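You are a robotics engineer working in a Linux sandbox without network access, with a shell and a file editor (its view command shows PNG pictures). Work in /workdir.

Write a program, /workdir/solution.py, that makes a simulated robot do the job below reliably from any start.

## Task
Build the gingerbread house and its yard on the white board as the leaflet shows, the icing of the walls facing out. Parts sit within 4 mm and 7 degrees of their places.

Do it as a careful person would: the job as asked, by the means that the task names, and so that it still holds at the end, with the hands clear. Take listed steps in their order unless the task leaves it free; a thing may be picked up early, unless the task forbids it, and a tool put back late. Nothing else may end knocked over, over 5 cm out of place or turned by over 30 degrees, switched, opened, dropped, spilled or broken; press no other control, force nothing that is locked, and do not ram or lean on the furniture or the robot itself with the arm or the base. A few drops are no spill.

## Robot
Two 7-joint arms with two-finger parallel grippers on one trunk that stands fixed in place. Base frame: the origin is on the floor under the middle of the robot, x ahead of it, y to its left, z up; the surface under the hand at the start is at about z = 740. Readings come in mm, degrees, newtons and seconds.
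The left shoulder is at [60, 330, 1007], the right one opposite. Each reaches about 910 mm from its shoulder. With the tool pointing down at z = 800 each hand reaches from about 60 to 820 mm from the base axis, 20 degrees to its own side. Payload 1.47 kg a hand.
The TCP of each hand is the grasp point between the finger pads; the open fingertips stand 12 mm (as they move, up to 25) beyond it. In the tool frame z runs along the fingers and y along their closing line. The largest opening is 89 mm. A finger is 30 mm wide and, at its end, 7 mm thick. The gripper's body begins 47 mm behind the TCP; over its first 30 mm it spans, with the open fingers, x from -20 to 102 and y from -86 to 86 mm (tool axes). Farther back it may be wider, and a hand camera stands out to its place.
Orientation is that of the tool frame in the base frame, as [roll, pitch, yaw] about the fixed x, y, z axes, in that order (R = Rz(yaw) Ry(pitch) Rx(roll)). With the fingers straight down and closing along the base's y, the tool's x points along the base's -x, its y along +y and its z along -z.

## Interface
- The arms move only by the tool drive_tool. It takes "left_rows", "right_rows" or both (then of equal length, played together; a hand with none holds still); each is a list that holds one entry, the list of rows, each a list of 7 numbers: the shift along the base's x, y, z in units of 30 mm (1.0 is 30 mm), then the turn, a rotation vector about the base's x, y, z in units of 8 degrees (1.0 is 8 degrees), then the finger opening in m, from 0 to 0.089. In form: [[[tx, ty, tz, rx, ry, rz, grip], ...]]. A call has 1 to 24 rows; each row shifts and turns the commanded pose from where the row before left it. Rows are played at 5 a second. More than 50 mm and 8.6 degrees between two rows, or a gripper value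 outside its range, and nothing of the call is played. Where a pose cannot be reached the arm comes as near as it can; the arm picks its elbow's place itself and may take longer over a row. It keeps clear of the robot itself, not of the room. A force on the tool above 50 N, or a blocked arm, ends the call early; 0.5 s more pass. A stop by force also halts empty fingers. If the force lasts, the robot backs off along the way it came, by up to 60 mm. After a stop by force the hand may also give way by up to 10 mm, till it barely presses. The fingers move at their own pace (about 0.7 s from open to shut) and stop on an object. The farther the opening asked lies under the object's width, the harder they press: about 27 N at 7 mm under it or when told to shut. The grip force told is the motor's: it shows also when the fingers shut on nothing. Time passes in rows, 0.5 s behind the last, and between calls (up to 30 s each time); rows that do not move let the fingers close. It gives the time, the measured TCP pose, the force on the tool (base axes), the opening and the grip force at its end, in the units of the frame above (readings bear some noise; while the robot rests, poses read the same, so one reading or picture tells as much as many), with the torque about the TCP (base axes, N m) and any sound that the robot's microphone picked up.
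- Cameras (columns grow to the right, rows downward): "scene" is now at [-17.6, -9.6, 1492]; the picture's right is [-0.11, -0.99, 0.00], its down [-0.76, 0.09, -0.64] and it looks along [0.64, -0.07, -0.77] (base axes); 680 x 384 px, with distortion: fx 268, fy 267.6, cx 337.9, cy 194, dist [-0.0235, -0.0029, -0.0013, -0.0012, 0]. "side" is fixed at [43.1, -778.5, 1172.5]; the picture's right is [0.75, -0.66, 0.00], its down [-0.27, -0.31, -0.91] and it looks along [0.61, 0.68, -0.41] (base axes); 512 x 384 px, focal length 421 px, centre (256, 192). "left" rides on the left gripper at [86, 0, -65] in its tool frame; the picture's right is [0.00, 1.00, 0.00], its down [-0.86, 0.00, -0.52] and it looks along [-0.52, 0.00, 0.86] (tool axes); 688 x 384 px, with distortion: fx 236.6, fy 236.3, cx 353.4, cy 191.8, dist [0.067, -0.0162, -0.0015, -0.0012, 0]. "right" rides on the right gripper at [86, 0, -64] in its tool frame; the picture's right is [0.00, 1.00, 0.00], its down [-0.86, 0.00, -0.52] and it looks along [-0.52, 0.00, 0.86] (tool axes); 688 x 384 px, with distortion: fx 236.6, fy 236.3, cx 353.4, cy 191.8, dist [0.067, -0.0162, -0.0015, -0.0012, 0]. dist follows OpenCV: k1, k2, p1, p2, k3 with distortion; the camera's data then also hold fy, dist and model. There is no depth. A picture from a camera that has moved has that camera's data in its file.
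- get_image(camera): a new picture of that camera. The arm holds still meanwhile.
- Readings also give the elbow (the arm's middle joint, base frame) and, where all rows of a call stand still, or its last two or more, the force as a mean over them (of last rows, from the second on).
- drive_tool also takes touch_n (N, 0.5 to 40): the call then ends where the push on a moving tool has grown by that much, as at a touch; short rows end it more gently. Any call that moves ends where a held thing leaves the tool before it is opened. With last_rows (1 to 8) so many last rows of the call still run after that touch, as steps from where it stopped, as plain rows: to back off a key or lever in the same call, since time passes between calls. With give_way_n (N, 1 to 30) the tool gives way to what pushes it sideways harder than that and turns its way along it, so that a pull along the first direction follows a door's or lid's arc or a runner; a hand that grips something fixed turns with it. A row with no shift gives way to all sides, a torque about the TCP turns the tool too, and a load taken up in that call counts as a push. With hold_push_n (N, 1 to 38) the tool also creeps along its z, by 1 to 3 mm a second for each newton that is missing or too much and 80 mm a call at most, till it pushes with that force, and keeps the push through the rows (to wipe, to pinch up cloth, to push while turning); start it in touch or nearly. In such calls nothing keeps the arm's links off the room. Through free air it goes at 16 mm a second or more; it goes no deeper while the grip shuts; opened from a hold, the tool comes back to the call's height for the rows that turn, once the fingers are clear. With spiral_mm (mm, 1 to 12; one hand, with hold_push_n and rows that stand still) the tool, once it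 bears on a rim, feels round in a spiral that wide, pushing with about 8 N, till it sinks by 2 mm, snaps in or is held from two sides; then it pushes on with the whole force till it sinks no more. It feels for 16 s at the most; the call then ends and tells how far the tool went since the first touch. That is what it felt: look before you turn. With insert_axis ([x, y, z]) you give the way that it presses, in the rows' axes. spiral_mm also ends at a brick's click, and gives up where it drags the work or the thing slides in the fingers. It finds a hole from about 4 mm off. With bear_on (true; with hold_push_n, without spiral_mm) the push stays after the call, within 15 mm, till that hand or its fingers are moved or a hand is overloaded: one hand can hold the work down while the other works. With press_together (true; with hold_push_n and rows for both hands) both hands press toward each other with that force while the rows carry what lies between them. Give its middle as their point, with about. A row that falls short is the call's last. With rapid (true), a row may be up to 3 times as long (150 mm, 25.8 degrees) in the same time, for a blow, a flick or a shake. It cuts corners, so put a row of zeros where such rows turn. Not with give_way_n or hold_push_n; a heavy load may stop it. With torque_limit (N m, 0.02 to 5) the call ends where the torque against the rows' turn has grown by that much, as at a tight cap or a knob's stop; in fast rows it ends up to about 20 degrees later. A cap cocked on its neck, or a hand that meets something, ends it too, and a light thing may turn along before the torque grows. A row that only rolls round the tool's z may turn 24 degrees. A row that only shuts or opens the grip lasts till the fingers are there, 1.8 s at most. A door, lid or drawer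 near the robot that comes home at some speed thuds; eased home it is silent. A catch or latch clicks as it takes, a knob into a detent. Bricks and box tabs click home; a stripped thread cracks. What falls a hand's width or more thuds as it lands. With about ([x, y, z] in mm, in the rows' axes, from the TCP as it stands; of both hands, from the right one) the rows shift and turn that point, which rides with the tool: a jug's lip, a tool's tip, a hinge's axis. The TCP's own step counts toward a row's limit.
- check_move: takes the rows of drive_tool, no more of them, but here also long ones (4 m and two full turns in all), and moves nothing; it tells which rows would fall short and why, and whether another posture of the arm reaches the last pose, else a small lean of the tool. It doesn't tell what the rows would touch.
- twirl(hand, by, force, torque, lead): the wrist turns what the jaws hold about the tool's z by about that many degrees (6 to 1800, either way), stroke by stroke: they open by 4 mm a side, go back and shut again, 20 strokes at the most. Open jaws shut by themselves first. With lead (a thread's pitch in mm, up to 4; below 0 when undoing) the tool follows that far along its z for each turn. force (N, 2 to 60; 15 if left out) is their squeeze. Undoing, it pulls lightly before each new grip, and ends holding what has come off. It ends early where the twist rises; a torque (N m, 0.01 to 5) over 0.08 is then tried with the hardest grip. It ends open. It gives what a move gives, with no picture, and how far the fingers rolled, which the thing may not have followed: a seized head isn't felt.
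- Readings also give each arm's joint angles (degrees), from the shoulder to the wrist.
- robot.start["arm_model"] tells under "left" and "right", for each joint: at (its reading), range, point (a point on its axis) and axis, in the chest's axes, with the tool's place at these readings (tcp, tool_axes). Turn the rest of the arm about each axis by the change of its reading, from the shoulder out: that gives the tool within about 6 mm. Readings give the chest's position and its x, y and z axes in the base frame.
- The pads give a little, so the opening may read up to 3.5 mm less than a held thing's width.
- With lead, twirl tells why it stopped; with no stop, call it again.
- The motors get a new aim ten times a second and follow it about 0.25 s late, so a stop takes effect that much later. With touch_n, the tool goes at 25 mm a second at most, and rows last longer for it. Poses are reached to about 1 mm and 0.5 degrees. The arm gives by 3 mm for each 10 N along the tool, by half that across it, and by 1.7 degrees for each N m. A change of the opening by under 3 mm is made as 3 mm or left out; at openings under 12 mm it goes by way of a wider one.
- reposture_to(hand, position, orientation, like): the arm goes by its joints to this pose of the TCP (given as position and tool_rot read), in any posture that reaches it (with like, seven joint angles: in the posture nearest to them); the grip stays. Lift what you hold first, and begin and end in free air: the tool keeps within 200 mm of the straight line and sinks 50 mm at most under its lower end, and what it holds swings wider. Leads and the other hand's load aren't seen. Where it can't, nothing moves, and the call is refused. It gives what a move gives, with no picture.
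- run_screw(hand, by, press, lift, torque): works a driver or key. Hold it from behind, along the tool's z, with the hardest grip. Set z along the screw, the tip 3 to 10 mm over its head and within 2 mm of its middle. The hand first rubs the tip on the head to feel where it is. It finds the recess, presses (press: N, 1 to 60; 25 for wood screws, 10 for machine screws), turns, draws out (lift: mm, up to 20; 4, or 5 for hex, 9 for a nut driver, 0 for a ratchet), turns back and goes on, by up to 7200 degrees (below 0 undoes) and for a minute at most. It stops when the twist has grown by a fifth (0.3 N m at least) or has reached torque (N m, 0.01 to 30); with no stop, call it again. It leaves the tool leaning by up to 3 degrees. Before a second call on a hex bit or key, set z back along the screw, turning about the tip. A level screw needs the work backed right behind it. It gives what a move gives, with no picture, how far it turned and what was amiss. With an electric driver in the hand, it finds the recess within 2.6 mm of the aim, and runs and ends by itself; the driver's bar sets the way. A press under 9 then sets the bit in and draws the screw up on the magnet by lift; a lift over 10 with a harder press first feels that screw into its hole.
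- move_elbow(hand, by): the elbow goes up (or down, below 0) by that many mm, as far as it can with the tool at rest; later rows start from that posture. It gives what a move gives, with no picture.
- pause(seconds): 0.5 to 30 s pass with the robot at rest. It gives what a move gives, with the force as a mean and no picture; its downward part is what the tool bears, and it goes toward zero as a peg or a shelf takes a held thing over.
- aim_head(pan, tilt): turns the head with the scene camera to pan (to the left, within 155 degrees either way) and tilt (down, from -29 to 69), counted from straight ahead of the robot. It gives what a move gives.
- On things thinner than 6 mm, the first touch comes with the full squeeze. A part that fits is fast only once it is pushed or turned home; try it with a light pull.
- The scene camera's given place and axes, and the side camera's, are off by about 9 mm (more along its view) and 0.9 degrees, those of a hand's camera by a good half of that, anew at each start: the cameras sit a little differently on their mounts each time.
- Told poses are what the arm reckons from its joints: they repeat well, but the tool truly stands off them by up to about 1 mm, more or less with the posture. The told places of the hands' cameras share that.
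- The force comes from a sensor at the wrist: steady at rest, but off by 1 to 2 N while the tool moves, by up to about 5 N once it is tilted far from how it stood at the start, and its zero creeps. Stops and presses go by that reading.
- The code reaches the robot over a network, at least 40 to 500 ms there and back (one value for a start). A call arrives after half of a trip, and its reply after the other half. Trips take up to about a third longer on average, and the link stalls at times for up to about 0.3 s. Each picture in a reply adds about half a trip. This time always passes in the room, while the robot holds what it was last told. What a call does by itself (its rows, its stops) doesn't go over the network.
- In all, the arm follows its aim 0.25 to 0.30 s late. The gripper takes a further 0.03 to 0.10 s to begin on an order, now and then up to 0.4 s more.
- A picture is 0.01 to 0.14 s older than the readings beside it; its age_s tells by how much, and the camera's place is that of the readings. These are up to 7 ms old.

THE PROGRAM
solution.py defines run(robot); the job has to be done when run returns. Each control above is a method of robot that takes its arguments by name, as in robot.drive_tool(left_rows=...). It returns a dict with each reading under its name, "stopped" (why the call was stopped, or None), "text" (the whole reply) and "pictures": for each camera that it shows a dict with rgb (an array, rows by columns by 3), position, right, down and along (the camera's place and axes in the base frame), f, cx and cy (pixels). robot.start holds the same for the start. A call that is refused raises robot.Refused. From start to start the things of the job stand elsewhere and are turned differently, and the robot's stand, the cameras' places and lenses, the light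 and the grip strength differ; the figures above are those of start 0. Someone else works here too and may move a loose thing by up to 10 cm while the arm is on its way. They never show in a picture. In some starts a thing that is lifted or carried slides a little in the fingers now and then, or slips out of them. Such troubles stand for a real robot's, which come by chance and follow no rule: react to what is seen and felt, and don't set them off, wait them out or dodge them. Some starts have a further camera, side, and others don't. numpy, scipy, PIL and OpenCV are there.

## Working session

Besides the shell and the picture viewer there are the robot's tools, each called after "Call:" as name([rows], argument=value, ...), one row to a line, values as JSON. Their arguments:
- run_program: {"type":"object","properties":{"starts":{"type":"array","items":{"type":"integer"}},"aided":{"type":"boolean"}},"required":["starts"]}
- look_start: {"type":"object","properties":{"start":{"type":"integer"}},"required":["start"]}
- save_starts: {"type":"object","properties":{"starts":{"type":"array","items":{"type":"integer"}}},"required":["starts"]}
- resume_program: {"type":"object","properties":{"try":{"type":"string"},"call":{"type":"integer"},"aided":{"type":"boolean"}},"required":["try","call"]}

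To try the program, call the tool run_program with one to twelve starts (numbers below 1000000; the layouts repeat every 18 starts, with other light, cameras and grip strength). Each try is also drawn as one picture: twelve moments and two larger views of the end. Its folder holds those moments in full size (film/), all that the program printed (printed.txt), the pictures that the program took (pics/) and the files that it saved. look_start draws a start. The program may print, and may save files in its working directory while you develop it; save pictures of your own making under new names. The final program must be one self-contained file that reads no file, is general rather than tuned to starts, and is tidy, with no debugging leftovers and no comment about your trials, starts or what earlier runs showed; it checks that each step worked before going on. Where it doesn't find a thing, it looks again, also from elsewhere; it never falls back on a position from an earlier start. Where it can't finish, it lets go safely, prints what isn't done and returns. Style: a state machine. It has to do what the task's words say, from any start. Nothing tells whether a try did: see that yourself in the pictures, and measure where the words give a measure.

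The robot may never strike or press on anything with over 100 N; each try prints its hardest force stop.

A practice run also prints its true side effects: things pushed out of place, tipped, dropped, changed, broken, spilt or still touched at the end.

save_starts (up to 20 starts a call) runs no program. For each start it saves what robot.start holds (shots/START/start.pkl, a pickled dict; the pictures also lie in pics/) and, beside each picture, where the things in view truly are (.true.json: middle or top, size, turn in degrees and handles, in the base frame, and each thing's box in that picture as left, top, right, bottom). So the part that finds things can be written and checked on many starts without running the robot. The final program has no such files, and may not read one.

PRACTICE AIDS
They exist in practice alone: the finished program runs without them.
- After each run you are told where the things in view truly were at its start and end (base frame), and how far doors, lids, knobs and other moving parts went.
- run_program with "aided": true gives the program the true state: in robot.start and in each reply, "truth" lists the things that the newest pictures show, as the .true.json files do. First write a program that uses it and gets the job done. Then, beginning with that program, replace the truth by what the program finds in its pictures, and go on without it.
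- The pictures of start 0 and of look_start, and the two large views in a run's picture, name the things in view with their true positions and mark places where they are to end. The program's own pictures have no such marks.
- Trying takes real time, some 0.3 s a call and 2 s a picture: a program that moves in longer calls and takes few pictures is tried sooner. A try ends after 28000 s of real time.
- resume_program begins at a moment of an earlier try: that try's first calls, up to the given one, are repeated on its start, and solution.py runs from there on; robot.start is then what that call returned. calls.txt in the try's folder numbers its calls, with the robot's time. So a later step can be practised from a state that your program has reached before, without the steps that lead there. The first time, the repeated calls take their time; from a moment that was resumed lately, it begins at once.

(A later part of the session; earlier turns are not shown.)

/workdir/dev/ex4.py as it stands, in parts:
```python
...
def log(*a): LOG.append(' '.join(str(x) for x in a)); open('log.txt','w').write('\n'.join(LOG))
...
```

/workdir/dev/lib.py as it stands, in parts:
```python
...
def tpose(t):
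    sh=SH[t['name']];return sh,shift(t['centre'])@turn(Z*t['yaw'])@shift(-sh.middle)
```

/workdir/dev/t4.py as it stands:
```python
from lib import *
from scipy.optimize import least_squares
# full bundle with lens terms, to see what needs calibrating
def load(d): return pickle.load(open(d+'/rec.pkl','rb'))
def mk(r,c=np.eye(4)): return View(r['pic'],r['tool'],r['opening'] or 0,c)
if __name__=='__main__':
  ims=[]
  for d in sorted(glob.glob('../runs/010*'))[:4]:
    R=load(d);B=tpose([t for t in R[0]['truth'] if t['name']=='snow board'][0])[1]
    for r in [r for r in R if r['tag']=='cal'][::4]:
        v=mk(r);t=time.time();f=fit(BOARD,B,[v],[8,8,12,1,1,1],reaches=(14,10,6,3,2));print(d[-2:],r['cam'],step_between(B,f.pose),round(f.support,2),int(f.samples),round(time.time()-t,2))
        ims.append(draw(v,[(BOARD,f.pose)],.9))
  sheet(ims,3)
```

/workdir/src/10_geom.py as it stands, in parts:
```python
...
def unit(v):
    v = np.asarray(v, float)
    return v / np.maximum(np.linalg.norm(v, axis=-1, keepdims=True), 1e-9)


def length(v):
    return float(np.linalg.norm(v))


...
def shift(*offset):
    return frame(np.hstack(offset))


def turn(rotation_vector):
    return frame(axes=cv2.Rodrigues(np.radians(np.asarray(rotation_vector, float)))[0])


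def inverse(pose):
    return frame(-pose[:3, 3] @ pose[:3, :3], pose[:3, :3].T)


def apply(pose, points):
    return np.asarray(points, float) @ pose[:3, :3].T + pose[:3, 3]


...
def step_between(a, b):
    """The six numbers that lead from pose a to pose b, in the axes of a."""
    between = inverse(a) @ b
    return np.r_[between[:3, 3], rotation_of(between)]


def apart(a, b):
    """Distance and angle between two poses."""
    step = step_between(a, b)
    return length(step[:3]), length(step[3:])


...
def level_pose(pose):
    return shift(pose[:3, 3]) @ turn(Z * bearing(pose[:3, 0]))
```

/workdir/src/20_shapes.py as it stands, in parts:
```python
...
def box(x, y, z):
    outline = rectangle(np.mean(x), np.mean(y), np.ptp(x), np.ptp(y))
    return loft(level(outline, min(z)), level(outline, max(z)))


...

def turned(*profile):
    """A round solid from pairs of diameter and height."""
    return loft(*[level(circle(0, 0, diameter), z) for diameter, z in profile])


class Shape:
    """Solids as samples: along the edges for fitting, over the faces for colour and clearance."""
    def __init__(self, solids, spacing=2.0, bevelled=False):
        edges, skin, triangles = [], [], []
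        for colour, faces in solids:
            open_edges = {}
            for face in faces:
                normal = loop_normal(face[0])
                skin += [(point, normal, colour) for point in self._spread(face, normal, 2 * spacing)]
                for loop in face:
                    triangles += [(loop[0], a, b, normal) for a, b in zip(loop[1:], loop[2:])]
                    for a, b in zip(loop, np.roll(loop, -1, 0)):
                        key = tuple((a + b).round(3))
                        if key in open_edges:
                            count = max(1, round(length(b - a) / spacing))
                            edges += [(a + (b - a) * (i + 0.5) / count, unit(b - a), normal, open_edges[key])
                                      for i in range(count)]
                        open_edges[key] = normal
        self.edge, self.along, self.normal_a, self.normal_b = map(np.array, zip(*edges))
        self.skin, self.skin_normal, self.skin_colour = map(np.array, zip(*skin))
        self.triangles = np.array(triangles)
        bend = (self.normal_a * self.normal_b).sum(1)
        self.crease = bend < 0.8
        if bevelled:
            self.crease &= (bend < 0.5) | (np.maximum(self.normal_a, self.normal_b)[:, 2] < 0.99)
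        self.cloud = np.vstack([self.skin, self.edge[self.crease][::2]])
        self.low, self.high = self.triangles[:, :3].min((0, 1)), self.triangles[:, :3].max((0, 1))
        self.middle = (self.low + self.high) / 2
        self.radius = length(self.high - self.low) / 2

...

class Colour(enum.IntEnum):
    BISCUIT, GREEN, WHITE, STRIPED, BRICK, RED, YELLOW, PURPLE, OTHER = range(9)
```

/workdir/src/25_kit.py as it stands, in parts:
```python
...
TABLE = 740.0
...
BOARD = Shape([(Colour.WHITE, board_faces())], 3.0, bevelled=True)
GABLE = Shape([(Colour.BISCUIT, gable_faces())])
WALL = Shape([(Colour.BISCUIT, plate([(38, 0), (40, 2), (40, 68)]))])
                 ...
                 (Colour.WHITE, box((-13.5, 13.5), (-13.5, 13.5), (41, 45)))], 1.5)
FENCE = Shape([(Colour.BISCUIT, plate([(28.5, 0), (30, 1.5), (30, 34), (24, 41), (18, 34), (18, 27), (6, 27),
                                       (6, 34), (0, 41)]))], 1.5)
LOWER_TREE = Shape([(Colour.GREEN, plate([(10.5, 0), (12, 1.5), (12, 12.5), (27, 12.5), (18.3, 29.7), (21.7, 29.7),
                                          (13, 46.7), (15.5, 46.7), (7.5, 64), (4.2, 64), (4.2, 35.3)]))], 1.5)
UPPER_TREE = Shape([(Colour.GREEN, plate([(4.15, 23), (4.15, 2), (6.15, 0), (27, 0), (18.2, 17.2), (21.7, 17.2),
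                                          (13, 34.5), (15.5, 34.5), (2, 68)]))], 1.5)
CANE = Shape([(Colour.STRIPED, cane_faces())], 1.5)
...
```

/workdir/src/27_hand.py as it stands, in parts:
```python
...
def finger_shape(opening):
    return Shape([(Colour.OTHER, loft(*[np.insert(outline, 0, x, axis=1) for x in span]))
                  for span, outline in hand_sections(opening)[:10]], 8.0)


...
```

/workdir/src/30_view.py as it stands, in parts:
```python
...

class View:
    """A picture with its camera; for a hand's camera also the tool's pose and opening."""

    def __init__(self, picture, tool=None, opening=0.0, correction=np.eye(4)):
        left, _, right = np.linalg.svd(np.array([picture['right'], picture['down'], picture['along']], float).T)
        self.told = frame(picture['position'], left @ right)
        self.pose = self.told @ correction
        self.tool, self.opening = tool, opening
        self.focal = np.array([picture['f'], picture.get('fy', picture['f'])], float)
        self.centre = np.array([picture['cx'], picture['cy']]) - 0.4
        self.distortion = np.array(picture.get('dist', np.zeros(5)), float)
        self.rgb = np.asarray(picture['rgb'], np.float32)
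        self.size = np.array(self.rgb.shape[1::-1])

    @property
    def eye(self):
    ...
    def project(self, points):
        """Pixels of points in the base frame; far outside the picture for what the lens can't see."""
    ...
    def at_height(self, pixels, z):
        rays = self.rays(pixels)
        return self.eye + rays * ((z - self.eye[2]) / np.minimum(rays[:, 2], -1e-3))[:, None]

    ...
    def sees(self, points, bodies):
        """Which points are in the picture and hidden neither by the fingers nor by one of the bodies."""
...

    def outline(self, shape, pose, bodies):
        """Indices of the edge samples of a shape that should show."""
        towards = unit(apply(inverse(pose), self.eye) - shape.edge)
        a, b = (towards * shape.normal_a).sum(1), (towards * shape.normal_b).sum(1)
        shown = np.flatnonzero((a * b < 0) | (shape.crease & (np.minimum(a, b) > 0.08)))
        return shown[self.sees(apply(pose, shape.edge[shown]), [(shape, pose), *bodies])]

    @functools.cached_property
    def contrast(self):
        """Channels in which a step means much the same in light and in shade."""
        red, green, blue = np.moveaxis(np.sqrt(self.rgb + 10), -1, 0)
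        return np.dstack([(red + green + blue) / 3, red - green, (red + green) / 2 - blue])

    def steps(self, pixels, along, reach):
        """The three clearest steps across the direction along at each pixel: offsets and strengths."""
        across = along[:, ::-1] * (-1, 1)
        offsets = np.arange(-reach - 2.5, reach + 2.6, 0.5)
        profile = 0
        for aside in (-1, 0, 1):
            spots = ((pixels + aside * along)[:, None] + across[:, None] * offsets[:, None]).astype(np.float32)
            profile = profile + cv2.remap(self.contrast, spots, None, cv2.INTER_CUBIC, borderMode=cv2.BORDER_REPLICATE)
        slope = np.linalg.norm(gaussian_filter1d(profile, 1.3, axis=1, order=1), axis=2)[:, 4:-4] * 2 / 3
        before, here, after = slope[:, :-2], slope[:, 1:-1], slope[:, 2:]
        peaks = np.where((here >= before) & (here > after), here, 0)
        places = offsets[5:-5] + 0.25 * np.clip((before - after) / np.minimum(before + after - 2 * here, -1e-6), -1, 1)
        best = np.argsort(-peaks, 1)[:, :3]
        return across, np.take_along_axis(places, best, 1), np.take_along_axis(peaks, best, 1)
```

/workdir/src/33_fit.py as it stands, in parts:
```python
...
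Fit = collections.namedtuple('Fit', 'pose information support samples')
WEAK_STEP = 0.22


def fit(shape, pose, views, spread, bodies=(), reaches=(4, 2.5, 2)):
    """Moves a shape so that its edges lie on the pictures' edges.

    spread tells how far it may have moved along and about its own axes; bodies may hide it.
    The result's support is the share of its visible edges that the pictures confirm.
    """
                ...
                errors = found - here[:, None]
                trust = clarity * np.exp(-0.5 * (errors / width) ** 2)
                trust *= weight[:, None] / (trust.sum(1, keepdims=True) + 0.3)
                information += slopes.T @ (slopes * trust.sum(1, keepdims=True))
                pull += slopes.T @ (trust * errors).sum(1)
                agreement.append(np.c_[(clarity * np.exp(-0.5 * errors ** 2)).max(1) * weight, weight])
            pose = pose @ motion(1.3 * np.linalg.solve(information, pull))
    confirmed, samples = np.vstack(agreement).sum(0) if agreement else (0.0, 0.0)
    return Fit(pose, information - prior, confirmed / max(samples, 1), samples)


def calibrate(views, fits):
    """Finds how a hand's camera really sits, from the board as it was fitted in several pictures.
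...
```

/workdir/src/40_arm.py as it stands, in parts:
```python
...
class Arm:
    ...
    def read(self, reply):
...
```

View /workdir/pics/t.png

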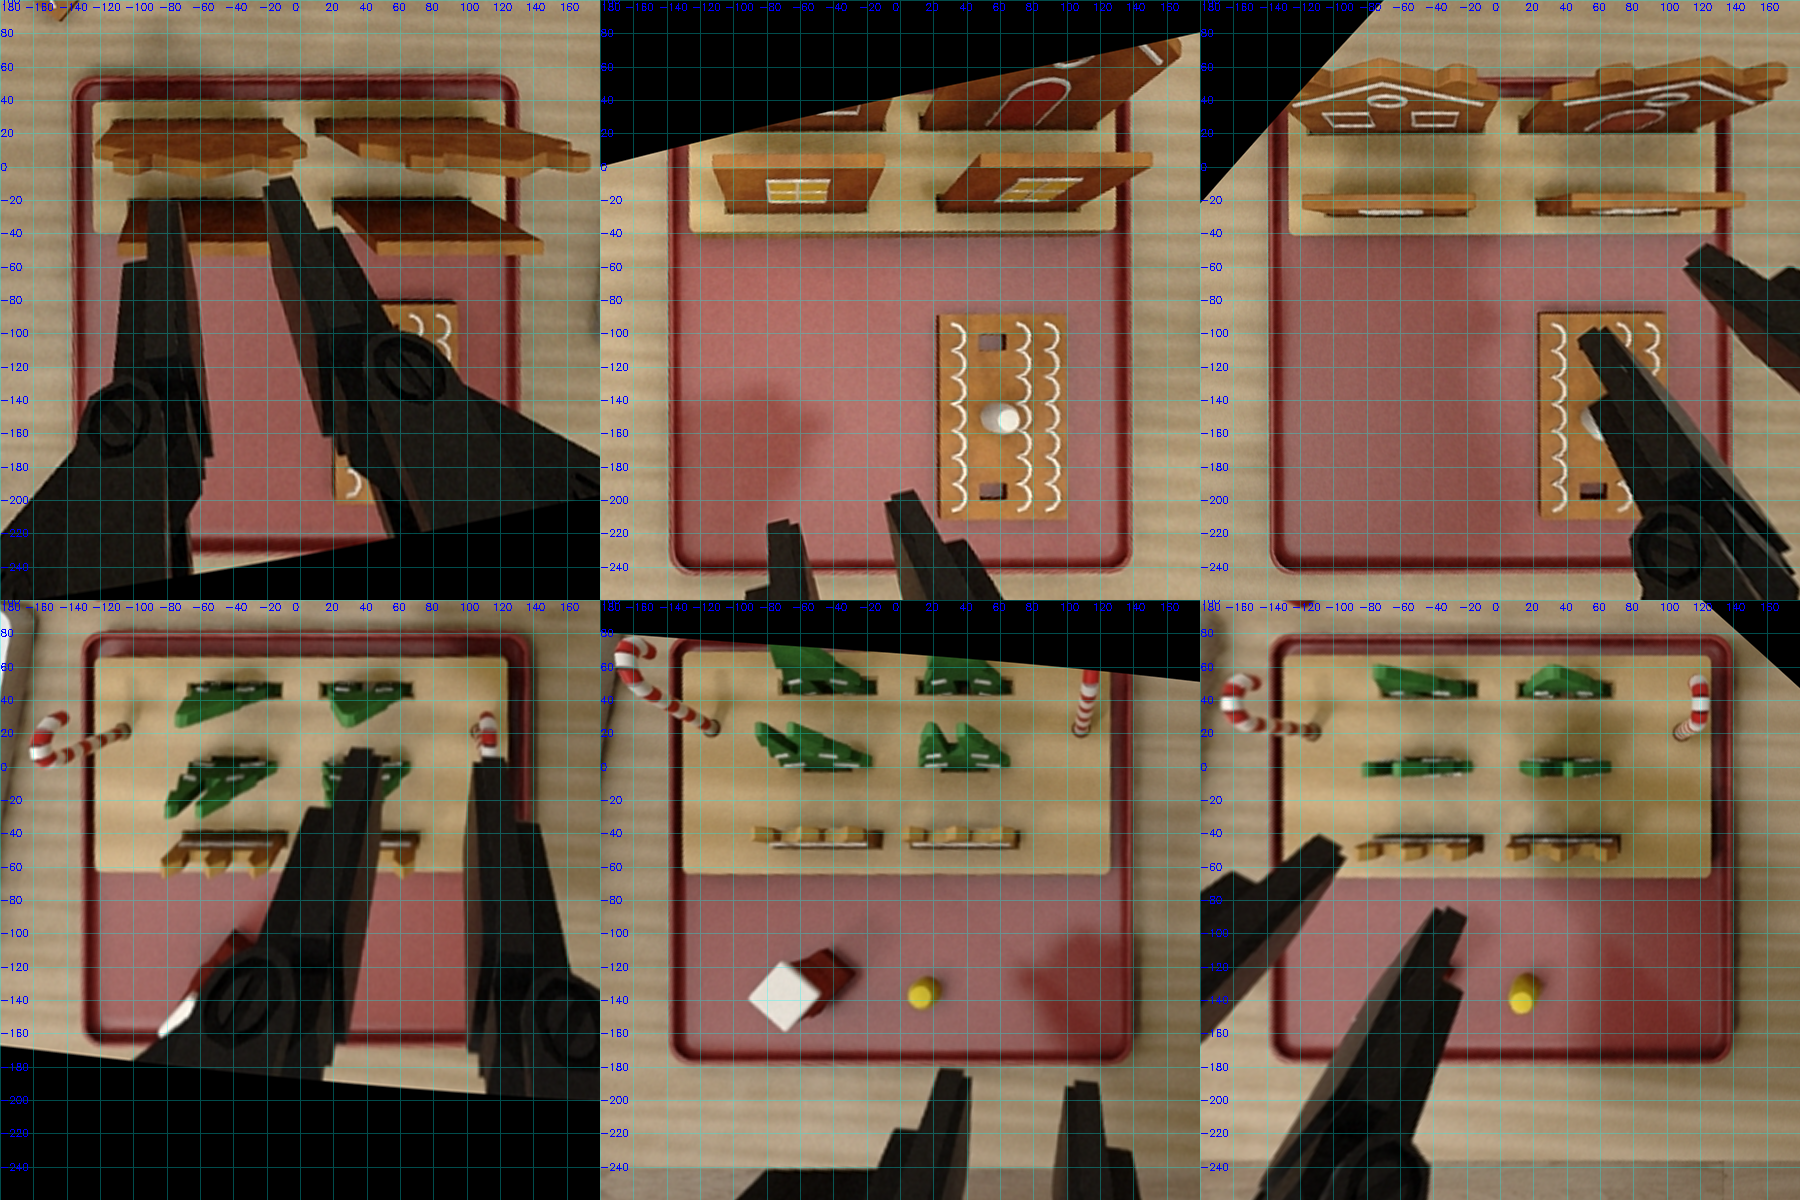

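```bash
cd /workdir/src; python3 - <<'E'
s=open('20_shapes.py').read()
s=s.replace("BISCUIT, GREEN, WHITE, STRIPED, BRICK, RED, YELLOW, PURPLE, OTHER = range(9)","BISCUIT, PALE, GREEN, WHITE, STRIPED, BRICK, RED, YELLOW, PURPLE, TRAY, OTHER = range(11)")
s=s.replace('''def turned(*profile):''','''def moved(faces, pose):
    return [[apply(pose, loop) for loop in face] for face in faces]


def turned(*profile):''')
s=s.replace("        edges, skin, triangles = [], [], []\n","        self.solids = solids\n        edges, skin, triangles = [], [], []\n")
s=s.replace('''class Colour(enum''','''def assembly(*bodies):
    return Shape([(colour, moved(faces, pose)) for shape, pose in bodies for colour, faces in shape.solids], 4.0)


class Colour(enum''')
open('20_shapes.py','w').write(s)
s=open('25_kit.py').read()
s=s.replace("FENCE = Shape([(Colour.BISCUIT,","FENCE = Shape([(Colour.PALE,")
s=s.rstrip()+'''

# The racks, with their origins in the middle of their tops, and what stands in them.
HOUSE_RACK = Shape([(Colour.PALE, box((-124.5, 124.5), (-39, 39), (-16, 0)))], 4.0)
YARD_RACK = Shape([(Colour.PALE, box((-124.5, 124.5), (-64.5, 64.5), (-16, 0)))], 4.0)
RACK_TOP = TABLE + 21
TRAY_FLOOR = TABLE + 5
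TRAY_SPANS = {HOUSE_RACK: (-242, 54), YARD_RACK: (-177, 78)}
RACKED = {
    HOUSE_RACK: [(shape, shift(62 * side, y, -12)) for shape, y in ((GABLE, 24), (WALL, -24)) for side in (1, -1)],
    YARD_RACK: [(shape, shift(40 * side, y, -12)) for shape, y in ((FENCE, -45), (LOWER_TREE, 0), (UPPER_TREE, 45))
                for side in (-1, 1)] + [(CANE, shift(108 * side, 20, -16) @ turn(Z * 90)) for side in (-1, 1)]}
LEAFLET = Shape([(Colour.WHITE, moved(box((-210, 210), (0, 2), (0, 297)), turn(X * -25)))], 6.0)


'''
open('25_kit.py','w').write(s)
s=open('30_view.py').read()
s=s.replace("correction=np.eye(4)):","correction=np.eye(4), white=(1, 1, 1)):").replace("np.asarray(picture['rgb'], np.float32)","np.float32(picture['rgb'] / np.array(white) * np.mean(white))")
s=s.replace('''    def steps(self''','''    @functools.cached_property
    def likeness(self):
        """For each pixel, how much it looks like each Colour, from 0 to 1."""
        red, green, blue = np.moveaxis(cv2.GaussianBlur(self.rgb, (0, 0), 0.7) + 4, -1, 0)
        warm, yellow = np.log(red / green), np.log(green / blue)
        hue, vivid = np.degrees(np.arctan2(yellow, warm)), np.hypot(warm, yellow)
        bright = np.maximum(np.maximum(red, green), blue)

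        def ramp(value, none, full):
            return np.clip((value - none) / (full - none), 0, 1)

        maps = np.zeros(self.rgb.shape[:2] + (len(Colour),), np.float32)
        for colour, (low, high, dull, rich) in HUES.items():
            maps[..., colour] = (ramp(hue, low - 4, low) * ramp(hue, high + 4, high) * ramp(vivid, dull, rich)
                                 * ramp(bright, 22, 36))
        maps[..., Colour.WHITE] = ramp(vivid, 0.22, 0.12) * ramp(bright, 70, 110)
        stripes = cv2.blur(maps[..., [Colour.WHITE, Colour.TRAY]], (9, 9)).min(2)
        maps[..., Colour.STRIPED] = ramp(stripes, 0.02, 0.12) * (1 - maps[..., Colour.PALE])
        return maps

    @functools.cached_property
    def clear(self):
        """Where the picture isn't taken up by the fingers."""
        mask = np.zeros(self.rgb.shape[:2], np.uint8)
        mask[2:-2, 2:-2] = 1
        if self.tool is not None:
            for triangle in self.project(apply(self.tool, finger_shape(round(self.opening)).triangles[:, :3])):
                cv2.fillConvexPoly(mask, np.int32(triangle.clip(-3000, 3000)), 0)
        return mask

    def cues(self, blur):
        """Smoothed maps for searching: the doubled edge direction in two channels, then the colours."""
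        if blur not in self._cues:
            smooth = cv2.GaussianBlur(self.contrast, (0, 0), 0.7)
            dx, dy = (cv2.Sobel(smooth, cv2.CV_32F, *order) / 8 for order in ((1, 0), (0, 1)))
            doubled = np.dstack([(dy * dy - dx * dx).sum(2), -2 * (dx * dy).sum(2)])
            doubled /= (dx * dx + dy * dy).sum(2, keepdims=True) + WEAK_STEP ** 2
            ridges = cv2.GaussianBlur(doubled, (0, 0), blur) - cv2.GaussianBlur(doubled, (0, 0), 2 + 3 * blur)
            self._cues[blur] = np.dstack([ridges * (1.3 + 0.5 * blur), cv2.GaussianBlur(self.likeness, (0, 0), blur / 2)])
        return self._cues[blur]

    def steps(self''')
s=s.replace("        self.size = np.array(self.rgb.shape[1::-1])\n","        self.size = np.array(self.rgb.shape[1::-1])\n        self._cues = {}\n")
s=s.replace('''class View:''','''WEAK_STEP = 0.22
# From and to which hue each colour runs, and between which strengths it begins to count.
HUES = {Colour.BISCUIT: (36, 61, 0.42, 0.6), Colour.PALE: (60, 74, 0.45, 0.65), Colour.GREEN: (100, 140, 0.25, 0.45),
        Colour.BRICK: (16, 31, 0.55, 0.8), Colour.RED: (3, 16, 0.9, 1.25), Colour.YELLOW: (79, 92, 0.6, 0.95),
        Colour.PURPLE: (-70, -35, 0.25, 0.45), Colour.TRAY: (0, 16, 0.25, 0.4)}


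class View:''')
open('30_view.py','w').write(s)
s=open('33_fit.py').read().replace("WEAK_STEP = 0.22\n","")
open('33_fit.py','w').write(s)
E
cat > 35_search.py <<'E'
# ------------------------------------------------------------------ searching pictures for shapes

DICE = np.random.default_rng(0)
Sighting = collections.namedtuple('Sighting', 'pose support colour samples')


def scatter(spread, count):
    """Random small motions; spread gives their sizes along and about the axes."""
    steps = DICE.normal(size=(count, 6)) * spread
    poses = np.tile(np.eye(4), (count, 1, 1))
    poses[:, :3, 3], poses[:, :3, :3] = steps[:, :3], Rotation.from_rotvec(steps[:, 3:], degrees=True).as_matrix()
    return poses


def resemblance(shape, poses, views, blur, count):
    """A quick score for each of many poses, from so many samples of the shape's edges and faces."""
    edge, skin = (np.linspace(0, len(samples) - 1, count).astype(int) for samples in (shape.edge, shape.skin))
    axes, places = np.swapaxes(poses[:, :3, :3], 1, 2), poses[:, None, :3, 3]
    points = np.vstack([shape.edge[edge], shape.edge[edge] + shape.along[edge], shape.skin[skin]]) @ axes + places
    score = np.zeros(len(poses))
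    for view in views:
        eye = ((view.eye - places) @ poses[:, :3, :3])[:, 0]
        a, b, front = (eye @ normals.T > (normals * samples).sum(1) for normals, samples in (
            (shape.normal_a[edge], shape.edge[edge]), (shape.normal_b[edge], shape.edge[edge]),
            (shape.skin_normal[skin], shape.skin[skin])))
        pixels = view.project(points)
        u, v = np.moveaxis(np.clip(pixels + 0.5, 0, view.size - 1).astype(int), -1, 0)
        along = unit(pixels[:, count:-count] - pixels[:, :count])
        cues, clear = view.cues(blur), view.clear[v, u]
        lined = (cues[v[:, :count], u[:, :count], 0] * (2 * along[..., 0] ** 2 - 1)
                 + cues[v[:, :count], u[:, :count], 1] * 2 * along[..., 0] * along[..., 1])
        tinted = cues[v[:, -count:], u[:, -count:], 2 + shape.skin_colour[skin]]
        showing = (a != b) + 0.4 * (a & b & shape.crease[edge])
        score += ((lined - 0.15) * showing * clear[:, :count]).sum(1) / np.maximum(showing.sum(1), 1)
        score += ((tinted - 0.4) * front * clear[:, -count:]).sum(1) / np.maximum(front.sum(1), 1)
    return score


def guesses(shape, views, rests, count):
    """Poses that put a shape onto pixels of its colour; rests are its poses before any turn or level shift."""
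    colour = shape.skin_colour[0]
    weights = [(view.likeness[..., colour] * view.clear).ravel().astype(float) ** 2 + 1e-9 for view in views]
    poses = []
    for view, weight in zip(views, weights):
        share = 1 + int(count * weight.sum() / sum(map(np.sum, weights)))
        v, u = np.divmod(DICE.choice(len(weight), share, p=weight / weight.sum()), view.size[0])
        some = scatter((0, 0, 0, 0, 0, 1e4), share) @ np.array(rests)[DICE.integers(len(rests), size=share)]
        spots = shape.skin[DICE.choice(np.flatnonzero(shape.skin_colour == colour), share)]
        spots = np.einsum('nij,nj->ni', some[:, :3, :3], spots) + some[:, :3, 3]
        some[:, :3, 3] += view.at_height(np.c_[u, v], spots[:, 2]) - spots
        poses.append(some)
    poses = np.vstack(poses)
    return poses[(np.abs(poses[:, :2, 3] - (600, 0)) < (400, 800)).all(1)]


def judge(shape, found, views, bodies):
    """A fit together with how much of the shape shows its proper colour."""
    tints = [np.zeros(0)]
    for view in views:
        facing = (unit(apply(inverse(found.pose), view.eye) - shape.skin) * shape.skin_normal).sum(1)
        points = apply(found.pose, shape.skin)
        seen = facing > 0.25
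        seen[seen] = view.sees(points[seen], [(shape, found.pose), *bodies])
        u, v = np.int32(view.project(points[seen]) + 0.5).T
        tints.append(view.likeness[v, u, shape.skin_colour[seen]])
    tints = np.hstack(tints)
    return Sighting(found.pose, found.support, tints.sum() / max(len(tints), 1), found.samples)


def search(shape, views, poses, spread, bodies=(), wanted=4, slack=None):
    """The best sightings that grow out of the given poses, best first.

    spread tells how far a pose may be from the truth in the base frame's directions, about the shape's middle;
    slack is the freedom of the last fit in the shape's own axes.
    """
    for count, keep in ((24, 1500), (80, 300)):
        scores = np.hstack([resemblance(shape, poses[i:i + 2000], views, 3, count) for i in range(0, len(poses), 2000)])
        poses = poses[np.argsort(-scores)[:keep]]
    corners = np.array([shape.low, shape.high, (shape.low[0], *shape.high[1:])])
    leaders = []
    while len(poses) and len(leaders) < 3 * wanted:
        leaders.append(poses[0])
        gaps = np.linalg.norm(np.c_[corners, np.ones(3)] @ np.swapaxes(poses - poses[0], 1, 2), axis=2).max(1)
        poses = poses[gaps > 0.25 * shape.radius + 5]
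    climbed = []
    for pose in leaders:
        for blur, scale in ((3, 1), (3, 0.7), (3, 0.5), (1, 0.35), (1, 0.22), (1, 0.14)):
            middle = shift(apply(pose, shape.middle))
            trials = np.vstack([[pose], middle @ scatter(np.array(spread) * scale, 60) @ inverse(middle) @ pose])
            scores = resemblance(shape, trials, views, blur, 130)
            pose = trials[scores.argmax()]
        climbed.append((scores.max(), pose))
    sightings = []
    for _, pose in sorted(climbed, key=lambda pair: -pair[0]):
        if len(sightings) < wanted and all(max(apart(pose, other.pose)) > 4 for other in sightings):
            found = fit(shape, pose, views, spread if slack is None else slack, bodies)
            sightings.append(judge(shape, found, views, bodies))
    return sorted(sightings, key=lambda sighting: -merit(sighting))


def merit(sighting):
    return (sighting.support + 0.5 * min(sighting.colour, 0.75)) * sighting.samples / (sighting.samples + 12)


E
cd ../dev; cat > t11.py <<'E'
from t4 import *
CAL={};ims=[]
for d in sorted(glob.glob('../runs/010*'))+['../runs/009_start51']:
    R=load(d);B=tpose([t for t in R[0]['truth'] if t['name']=='snow board'][0])[1];v=mk(R[0]);t=time.time()
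    P=guesses(BOARD,[v],[shift(0,0,758)],60000);P=P[(P[:,1,0]<-.6)&(np.abs(P[:,1,3])<400)]
    S=search(BOARD,[v],P,(12,12,0,0,0,4),slack=(10,10,10,1,1,3));print(d[-2:],len(P),round(time.time()-t,1),step_between(B,S[0].pose),[(round(s.support,2),round(float(s.colour),2)) for s in S])
    B0=level_pose(S[0].pose);B0[2,3]=758
    for h in('left','right'):
        rs=[r for r in R if r['tag']=='cal' and r['cam']==h];V=[mk(r) for r in rs];t=time.time()
        F=[fit(BOARD,search(BOARD,[v],B0@scatter((14,14,10,0,0,2.5),1500),(6,6,6,.3,.3,1.5),wanted=2)[0].pose,[v],(5,5,5,2,2,2)) for v in V]
        C,Bd,m=calibrate(V,F);W=[]
        for v,f in zip(V,F):
            P=apply(f.pose,BOARD.skin[BOARD.skin_normal[:,2]>.99]);u=v.project(P[v.sees(P,[])]).round().astype(int);W.append(np.median(v.rgb[u[:,1],u[:,0]],0))
        CAL[d,h]=(C,Bd,np.mean(W,0));print('   ',h[0],round(time.time()-t,1),step_between(B,Bd)[[0,1,2,5]],m.round(1),min(f.support for f in F).round(2))
pickle.dump(CAL,open('cal.pkl','wb'))
E
python3 t11.py
```

```text
36 1354 0.5 [ 7.06  9.68 21.99  1.23 -0.35 -0.32] [(np.float64(0.93), 0.98), (np.float64(0.93), 0.98), (np.float64(0.93), 0.98), (np.float64(0.93), 0.98)]
    l 1.7 [-0.23  0.92  0.45  0.21] [0.8 1.5 1.2 0.2 1.1 1.6] 0.91
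    r 1.5 [ 5.61 -0.1  11.18 -0.62] [23.6 24.9 23.9 37.8 28.  16.4] 0.44
37 937 0.4 [-6.48  9.13 -1.21  0.28  0.28 -0.29] [(np.float64(0.91), 0.99), (np.float64(0.56), 0.8), (np.float64(0.49), 0.81), (np.float64(0.49), 0.88)]
    l 1.5 [-2.19  4.34 -9.22 -0.61] [17.7  8.7  8.8  8.5 37.4 10.2] 0.44
    r 1.6 [ 0.04 -0.18 -0.56  0.15] [2.2 0.6 1.3 1.3 0.9 0.7] 0.89
39 1212 0.4 [16.45 -7.86  0.32 -0.41 -0.32 -0.08] [(np.float64(0.89), 0.98), (np.float64(0.89), 0.98), (np.float64(0.89), 0.98), (np.float64(0.53), 0.82)]
    l 1.6 [-0.93 -2.57  3.24 -0.07] [ 2.4  5.6  7.2 30.3  8.1  4.6] 0.58
    r 1.5 [-0.65  5.16 -1.09 -0.09] [11.4 34.2  6.1  5.7  9.5 13.6] 0.58
42 1014 0.4 [-3.01 -2.39  3.08 -0.18  0.22 -0.31] [(np.float64(0.87), 0.98), (np.float64(0.87), 0.98), (np.float64(0.87), 0.98), (np.float64(0.87), 0.98)]
    l 1.5 [-0.76  4.11 -0.85  0.24] [11.6 13.8  8.   5.8  5.4 34.7] 0.57
    r 1.6 [ 0.21 -0.17  0.02  0.1 ] [1.1 1.7 1.2 1.1 1.7 1.1] 0.89
43 1848 0.4 [13.86 -5.95  0.52 -0.22 -0.3   0.41] [(np.float64(0.91), 0.96), (np.float64(0.91), 0.96), (np.float64(0.8), 0.96), (np.float64(0.53), 0.74)]
    l 1.5 [ 1.   -0.82  0.15  0.32] [0.7 1.4 0.7 0.8 1.4 2. ] 0.89
    r 1.5 [ 1.05  0.42 -1.2   0.31] [0.9 0.7 0.8 1.3 0.8 0.6] 0.88
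45 1728 0.4 [ 7.1  -8.18 -5.79 -0.54 -0.12  0.02] [(np.float64(0.87), 1.0), (np.float64(0.87), 1.0), (np.float64(0.48), 0.78), (np.float64(0.37), 0.94)]
    l 1.5 [12.43 -0.97 -6.75 -1.43] [62.2 54.3 26.7 24.4 33.9 28.9] 0.42
    r 1.4 [-1.1  -0.58 -0.84  0.16] [0.9 1.1 1.  0.6 1.1 1.5] 0.88
46 2362 0.5 [12.41  0.1   9.25 -0.07 -0.9   0.14] [(np.float64(0.91), 0.86), (np.float64(0.91), 0.86), (np.float64(0.91), 0.86), (np.float64(0.91), 0.86)]
    l 1.4 [ 2.9  -0.04 -4.43 -1.21] [89.8 21.4 19.6 14.5 13.5 12.5] 0.41
    r 1.5 [ 0.63 -0.29 -0.24 -0.07] [0.9 0.8 0.9 1.1 1.3 1.7] 0.86
48 1340 0.5 [-16.74   2.52   0.12  -0.01  -0.16   1.5 ] [(np.float64(0.88), 0.96), (np.float64(0.88), 0.96), (np.float64(0.88), 0.96), (np.float64(0.41), 0.88)]
    l 1.3 [-0.41 -1.39  0.14  0.24] [1.  0.8 1.9 0.8 1.  1.1] 0.9
    r 1.3 [-0.11  0.29 -0.77  0.32] [1.4 1.3 0.5 0.8 0.9 1.6] 0.9
49 1194 0.4 [ 1.76  7.27  0.05  0.27 -0.33  0.65] [(np.float64(0.9), 0.98), (np.float64(0.57), 0.8), (np.float64(0.5), 0.78), (np.float64(0.5), 0.89)]
    l 1.2 [-0.62 -0.94  0.83 -0.12] [1.1 1.6 0.8 1.  1.1 1.9] 0.91
    r 1.1 [ 0.16 -0.23 -0.57 -0.14] [0.8 1.1 0.9 0.6 1.1 0.8] 0.89
51 557 0.4 [14.21  3.47  7.43  0.96 -0.22  0.11] [(np.float64(0.83), 0.98), (np.float64(0.83), 0.98), (np.float64(0.83), 0.98), (np.float64(0.83), 0.98)]
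    l 1.5 [ 0.34  2.78  0.26 -0.56] [ 8.4 32.3  7.5  6.   7.9 11.4] 0.64
    r 1.6 [ 7.21 -7.63 20.5  -1.53] [21.8 27.9 61.1 23.2 29.7 31.1] 0.44
```

```bash
cd /workdir/src; python3 - <<'E'
s=open('35_search.py').read()
a=s.index("    for count, keep in ((24");b=s.index("    corners = np")
s=s[:a]+'''    nearest = min(length(apply(poses[0], shape.middle) - view.eye) for view in views)
    blurs = [6, 3, 1.5] if 240 * shape.radius / nearest > 110 else [3, 1.5, 1]
    for count, keep in ((30, 2500), (100, 400)):
        if len(poses) > keep:
            scores = [resemblance(shape, poses[i:i + 2000], views, blurs[0], count) for i in range(0, len(poses), 2000)]
            poses = poses[np.argsort(-np.hstack(scores))[:keep]]
'''+s[b:]
s=s.replace("((3, 1), (3, 0.7), (3, 0.5), (1, 0.35), (1, 0.22), (1, 0.14))","zip(np.repeat(blurs, 3), np.geomspace(1, 0.12, 9))")
s=s.replace("resemblance(shape, trials, views, blur, 130)","resemblance(shape, trials, views, blur, 160)")
s=s.replace("else slack, bodies)","else slack, bodies, (blurs[0] + 1, 3, 2.5, 2))")
open('35_search.py','w').write(s)
s=open('33_fit.py').read().replace("confirmed / max(samples, 1), samples)","float(confirmed / max(samples, 1)), float(samples))")
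open('33_fit.py','w').write(s)
E
cd ../dev; sed -i 's/(14,14,10,0,0,2.5),1500),(6,6,6,.3,.3,1.5)/(14,14,10,0,0,2.5),2500),(9,9,9,.3,.3,2)/; s/min(f.support for f in F).round(2)/round(min(f.support for f in F),2)/' t11.py; python3 t11.py | grep "^   "
```

```text
    l 2.4 [-0.23  0.92  0.45  0.21] [0.8 1.5 1.2 0.2 1.1 1.6] 0.91
    r 2.1 [-0.04 -0.21  0.08  0.11] [1.3 0.8 0.7 0.6 1.2 1.3] 0.9
    l 2.1 [-1.63  1.91  0.64  0.19] [1.4 2.1 1.4 1.4 2.1 2.2] 0.89
    r 2.0 [ 0.04 -0.18 -0.57  0.17] [2.1 0.6 1.3 1.3 0.9 0.7] 0.89
    l 2.2 [-0.05 -0.89  0.44  0.32] [0.8 1.4 1.3 0.8 0.7 1.3] 0.91
    r 2.3 [-0.66  0.31 -0.75  0.35] [1.2 1.3 0.9 0.4 1.3 1.1] 0.88
    l 2.1 [-0.76  4.1  -0.84  0.24] [11.6 13.8  8.   5.8  5.4 34.7] 0.57
    r 2.0 [ 0.21 -0.17  0.02  0.1 ] [1.1 1.7 1.2 1.1 1.7 1. ] 0.89
    l 2.0 [ 1.   -0.82  0.15  0.32] [0.7 1.4 0.7 0.8 1.4 2. ] 0.89
    r 2.0 [ 1.05  0.42 -1.2   0.3 ] [0.9 0.7 0.8 1.3 0.8 0.6] 0.88
    l 2.0 [ 1.52 -0.41  0.01  0.09] [0.5 1.2 0.7 0.6 0.9 2.2] 0.91
    r 1.8 [-1.1  -0.58 -0.84  0.16] [0.9 1.1 1.  0.6 1.1 1.5] 0.88
    l 2.0 [-0.14 -1.09  0.64 -0.01] [0.8 2.4 1.2 0.6 1.1 3.1] 0.89
    r 1.9 [ 0.63 -0.29 -0.24 -0.08] [0.9 0.8 0.9 1.1 1.3 1.6] 0.86
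    l 1.9 [-0.41 -1.39  0.13  0.24] [1.  0.8 1.9 0.8 1.  1.1] 0.9
    r 2.2 [-0.11  0.29 -0.77  0.32] [1.4 1.3 0.5 0.8 0.9 1.6] 0.9
    l 2.0 [-0.62 -0.94  0.83 -0.12] [1.1 1.6 0.8 1.  1.1 1.9] 0.91
    r 1.8 [ 0.16 -0.23 -0.57 -0.14] [0.8 1.1 0.9 0.6 1.1 0.8] 0.89
    l 2.0 [-0.1  -1.27  0.53 -0.31] [2.4 1.1 0.7 1.1 2.1 1.1] 0.9
    r 1.9 [ 2.15 -2.51  5.45 -0.15] [ 6.1 10.2 14.1 48.6 13.4  8.3] 0.66
```

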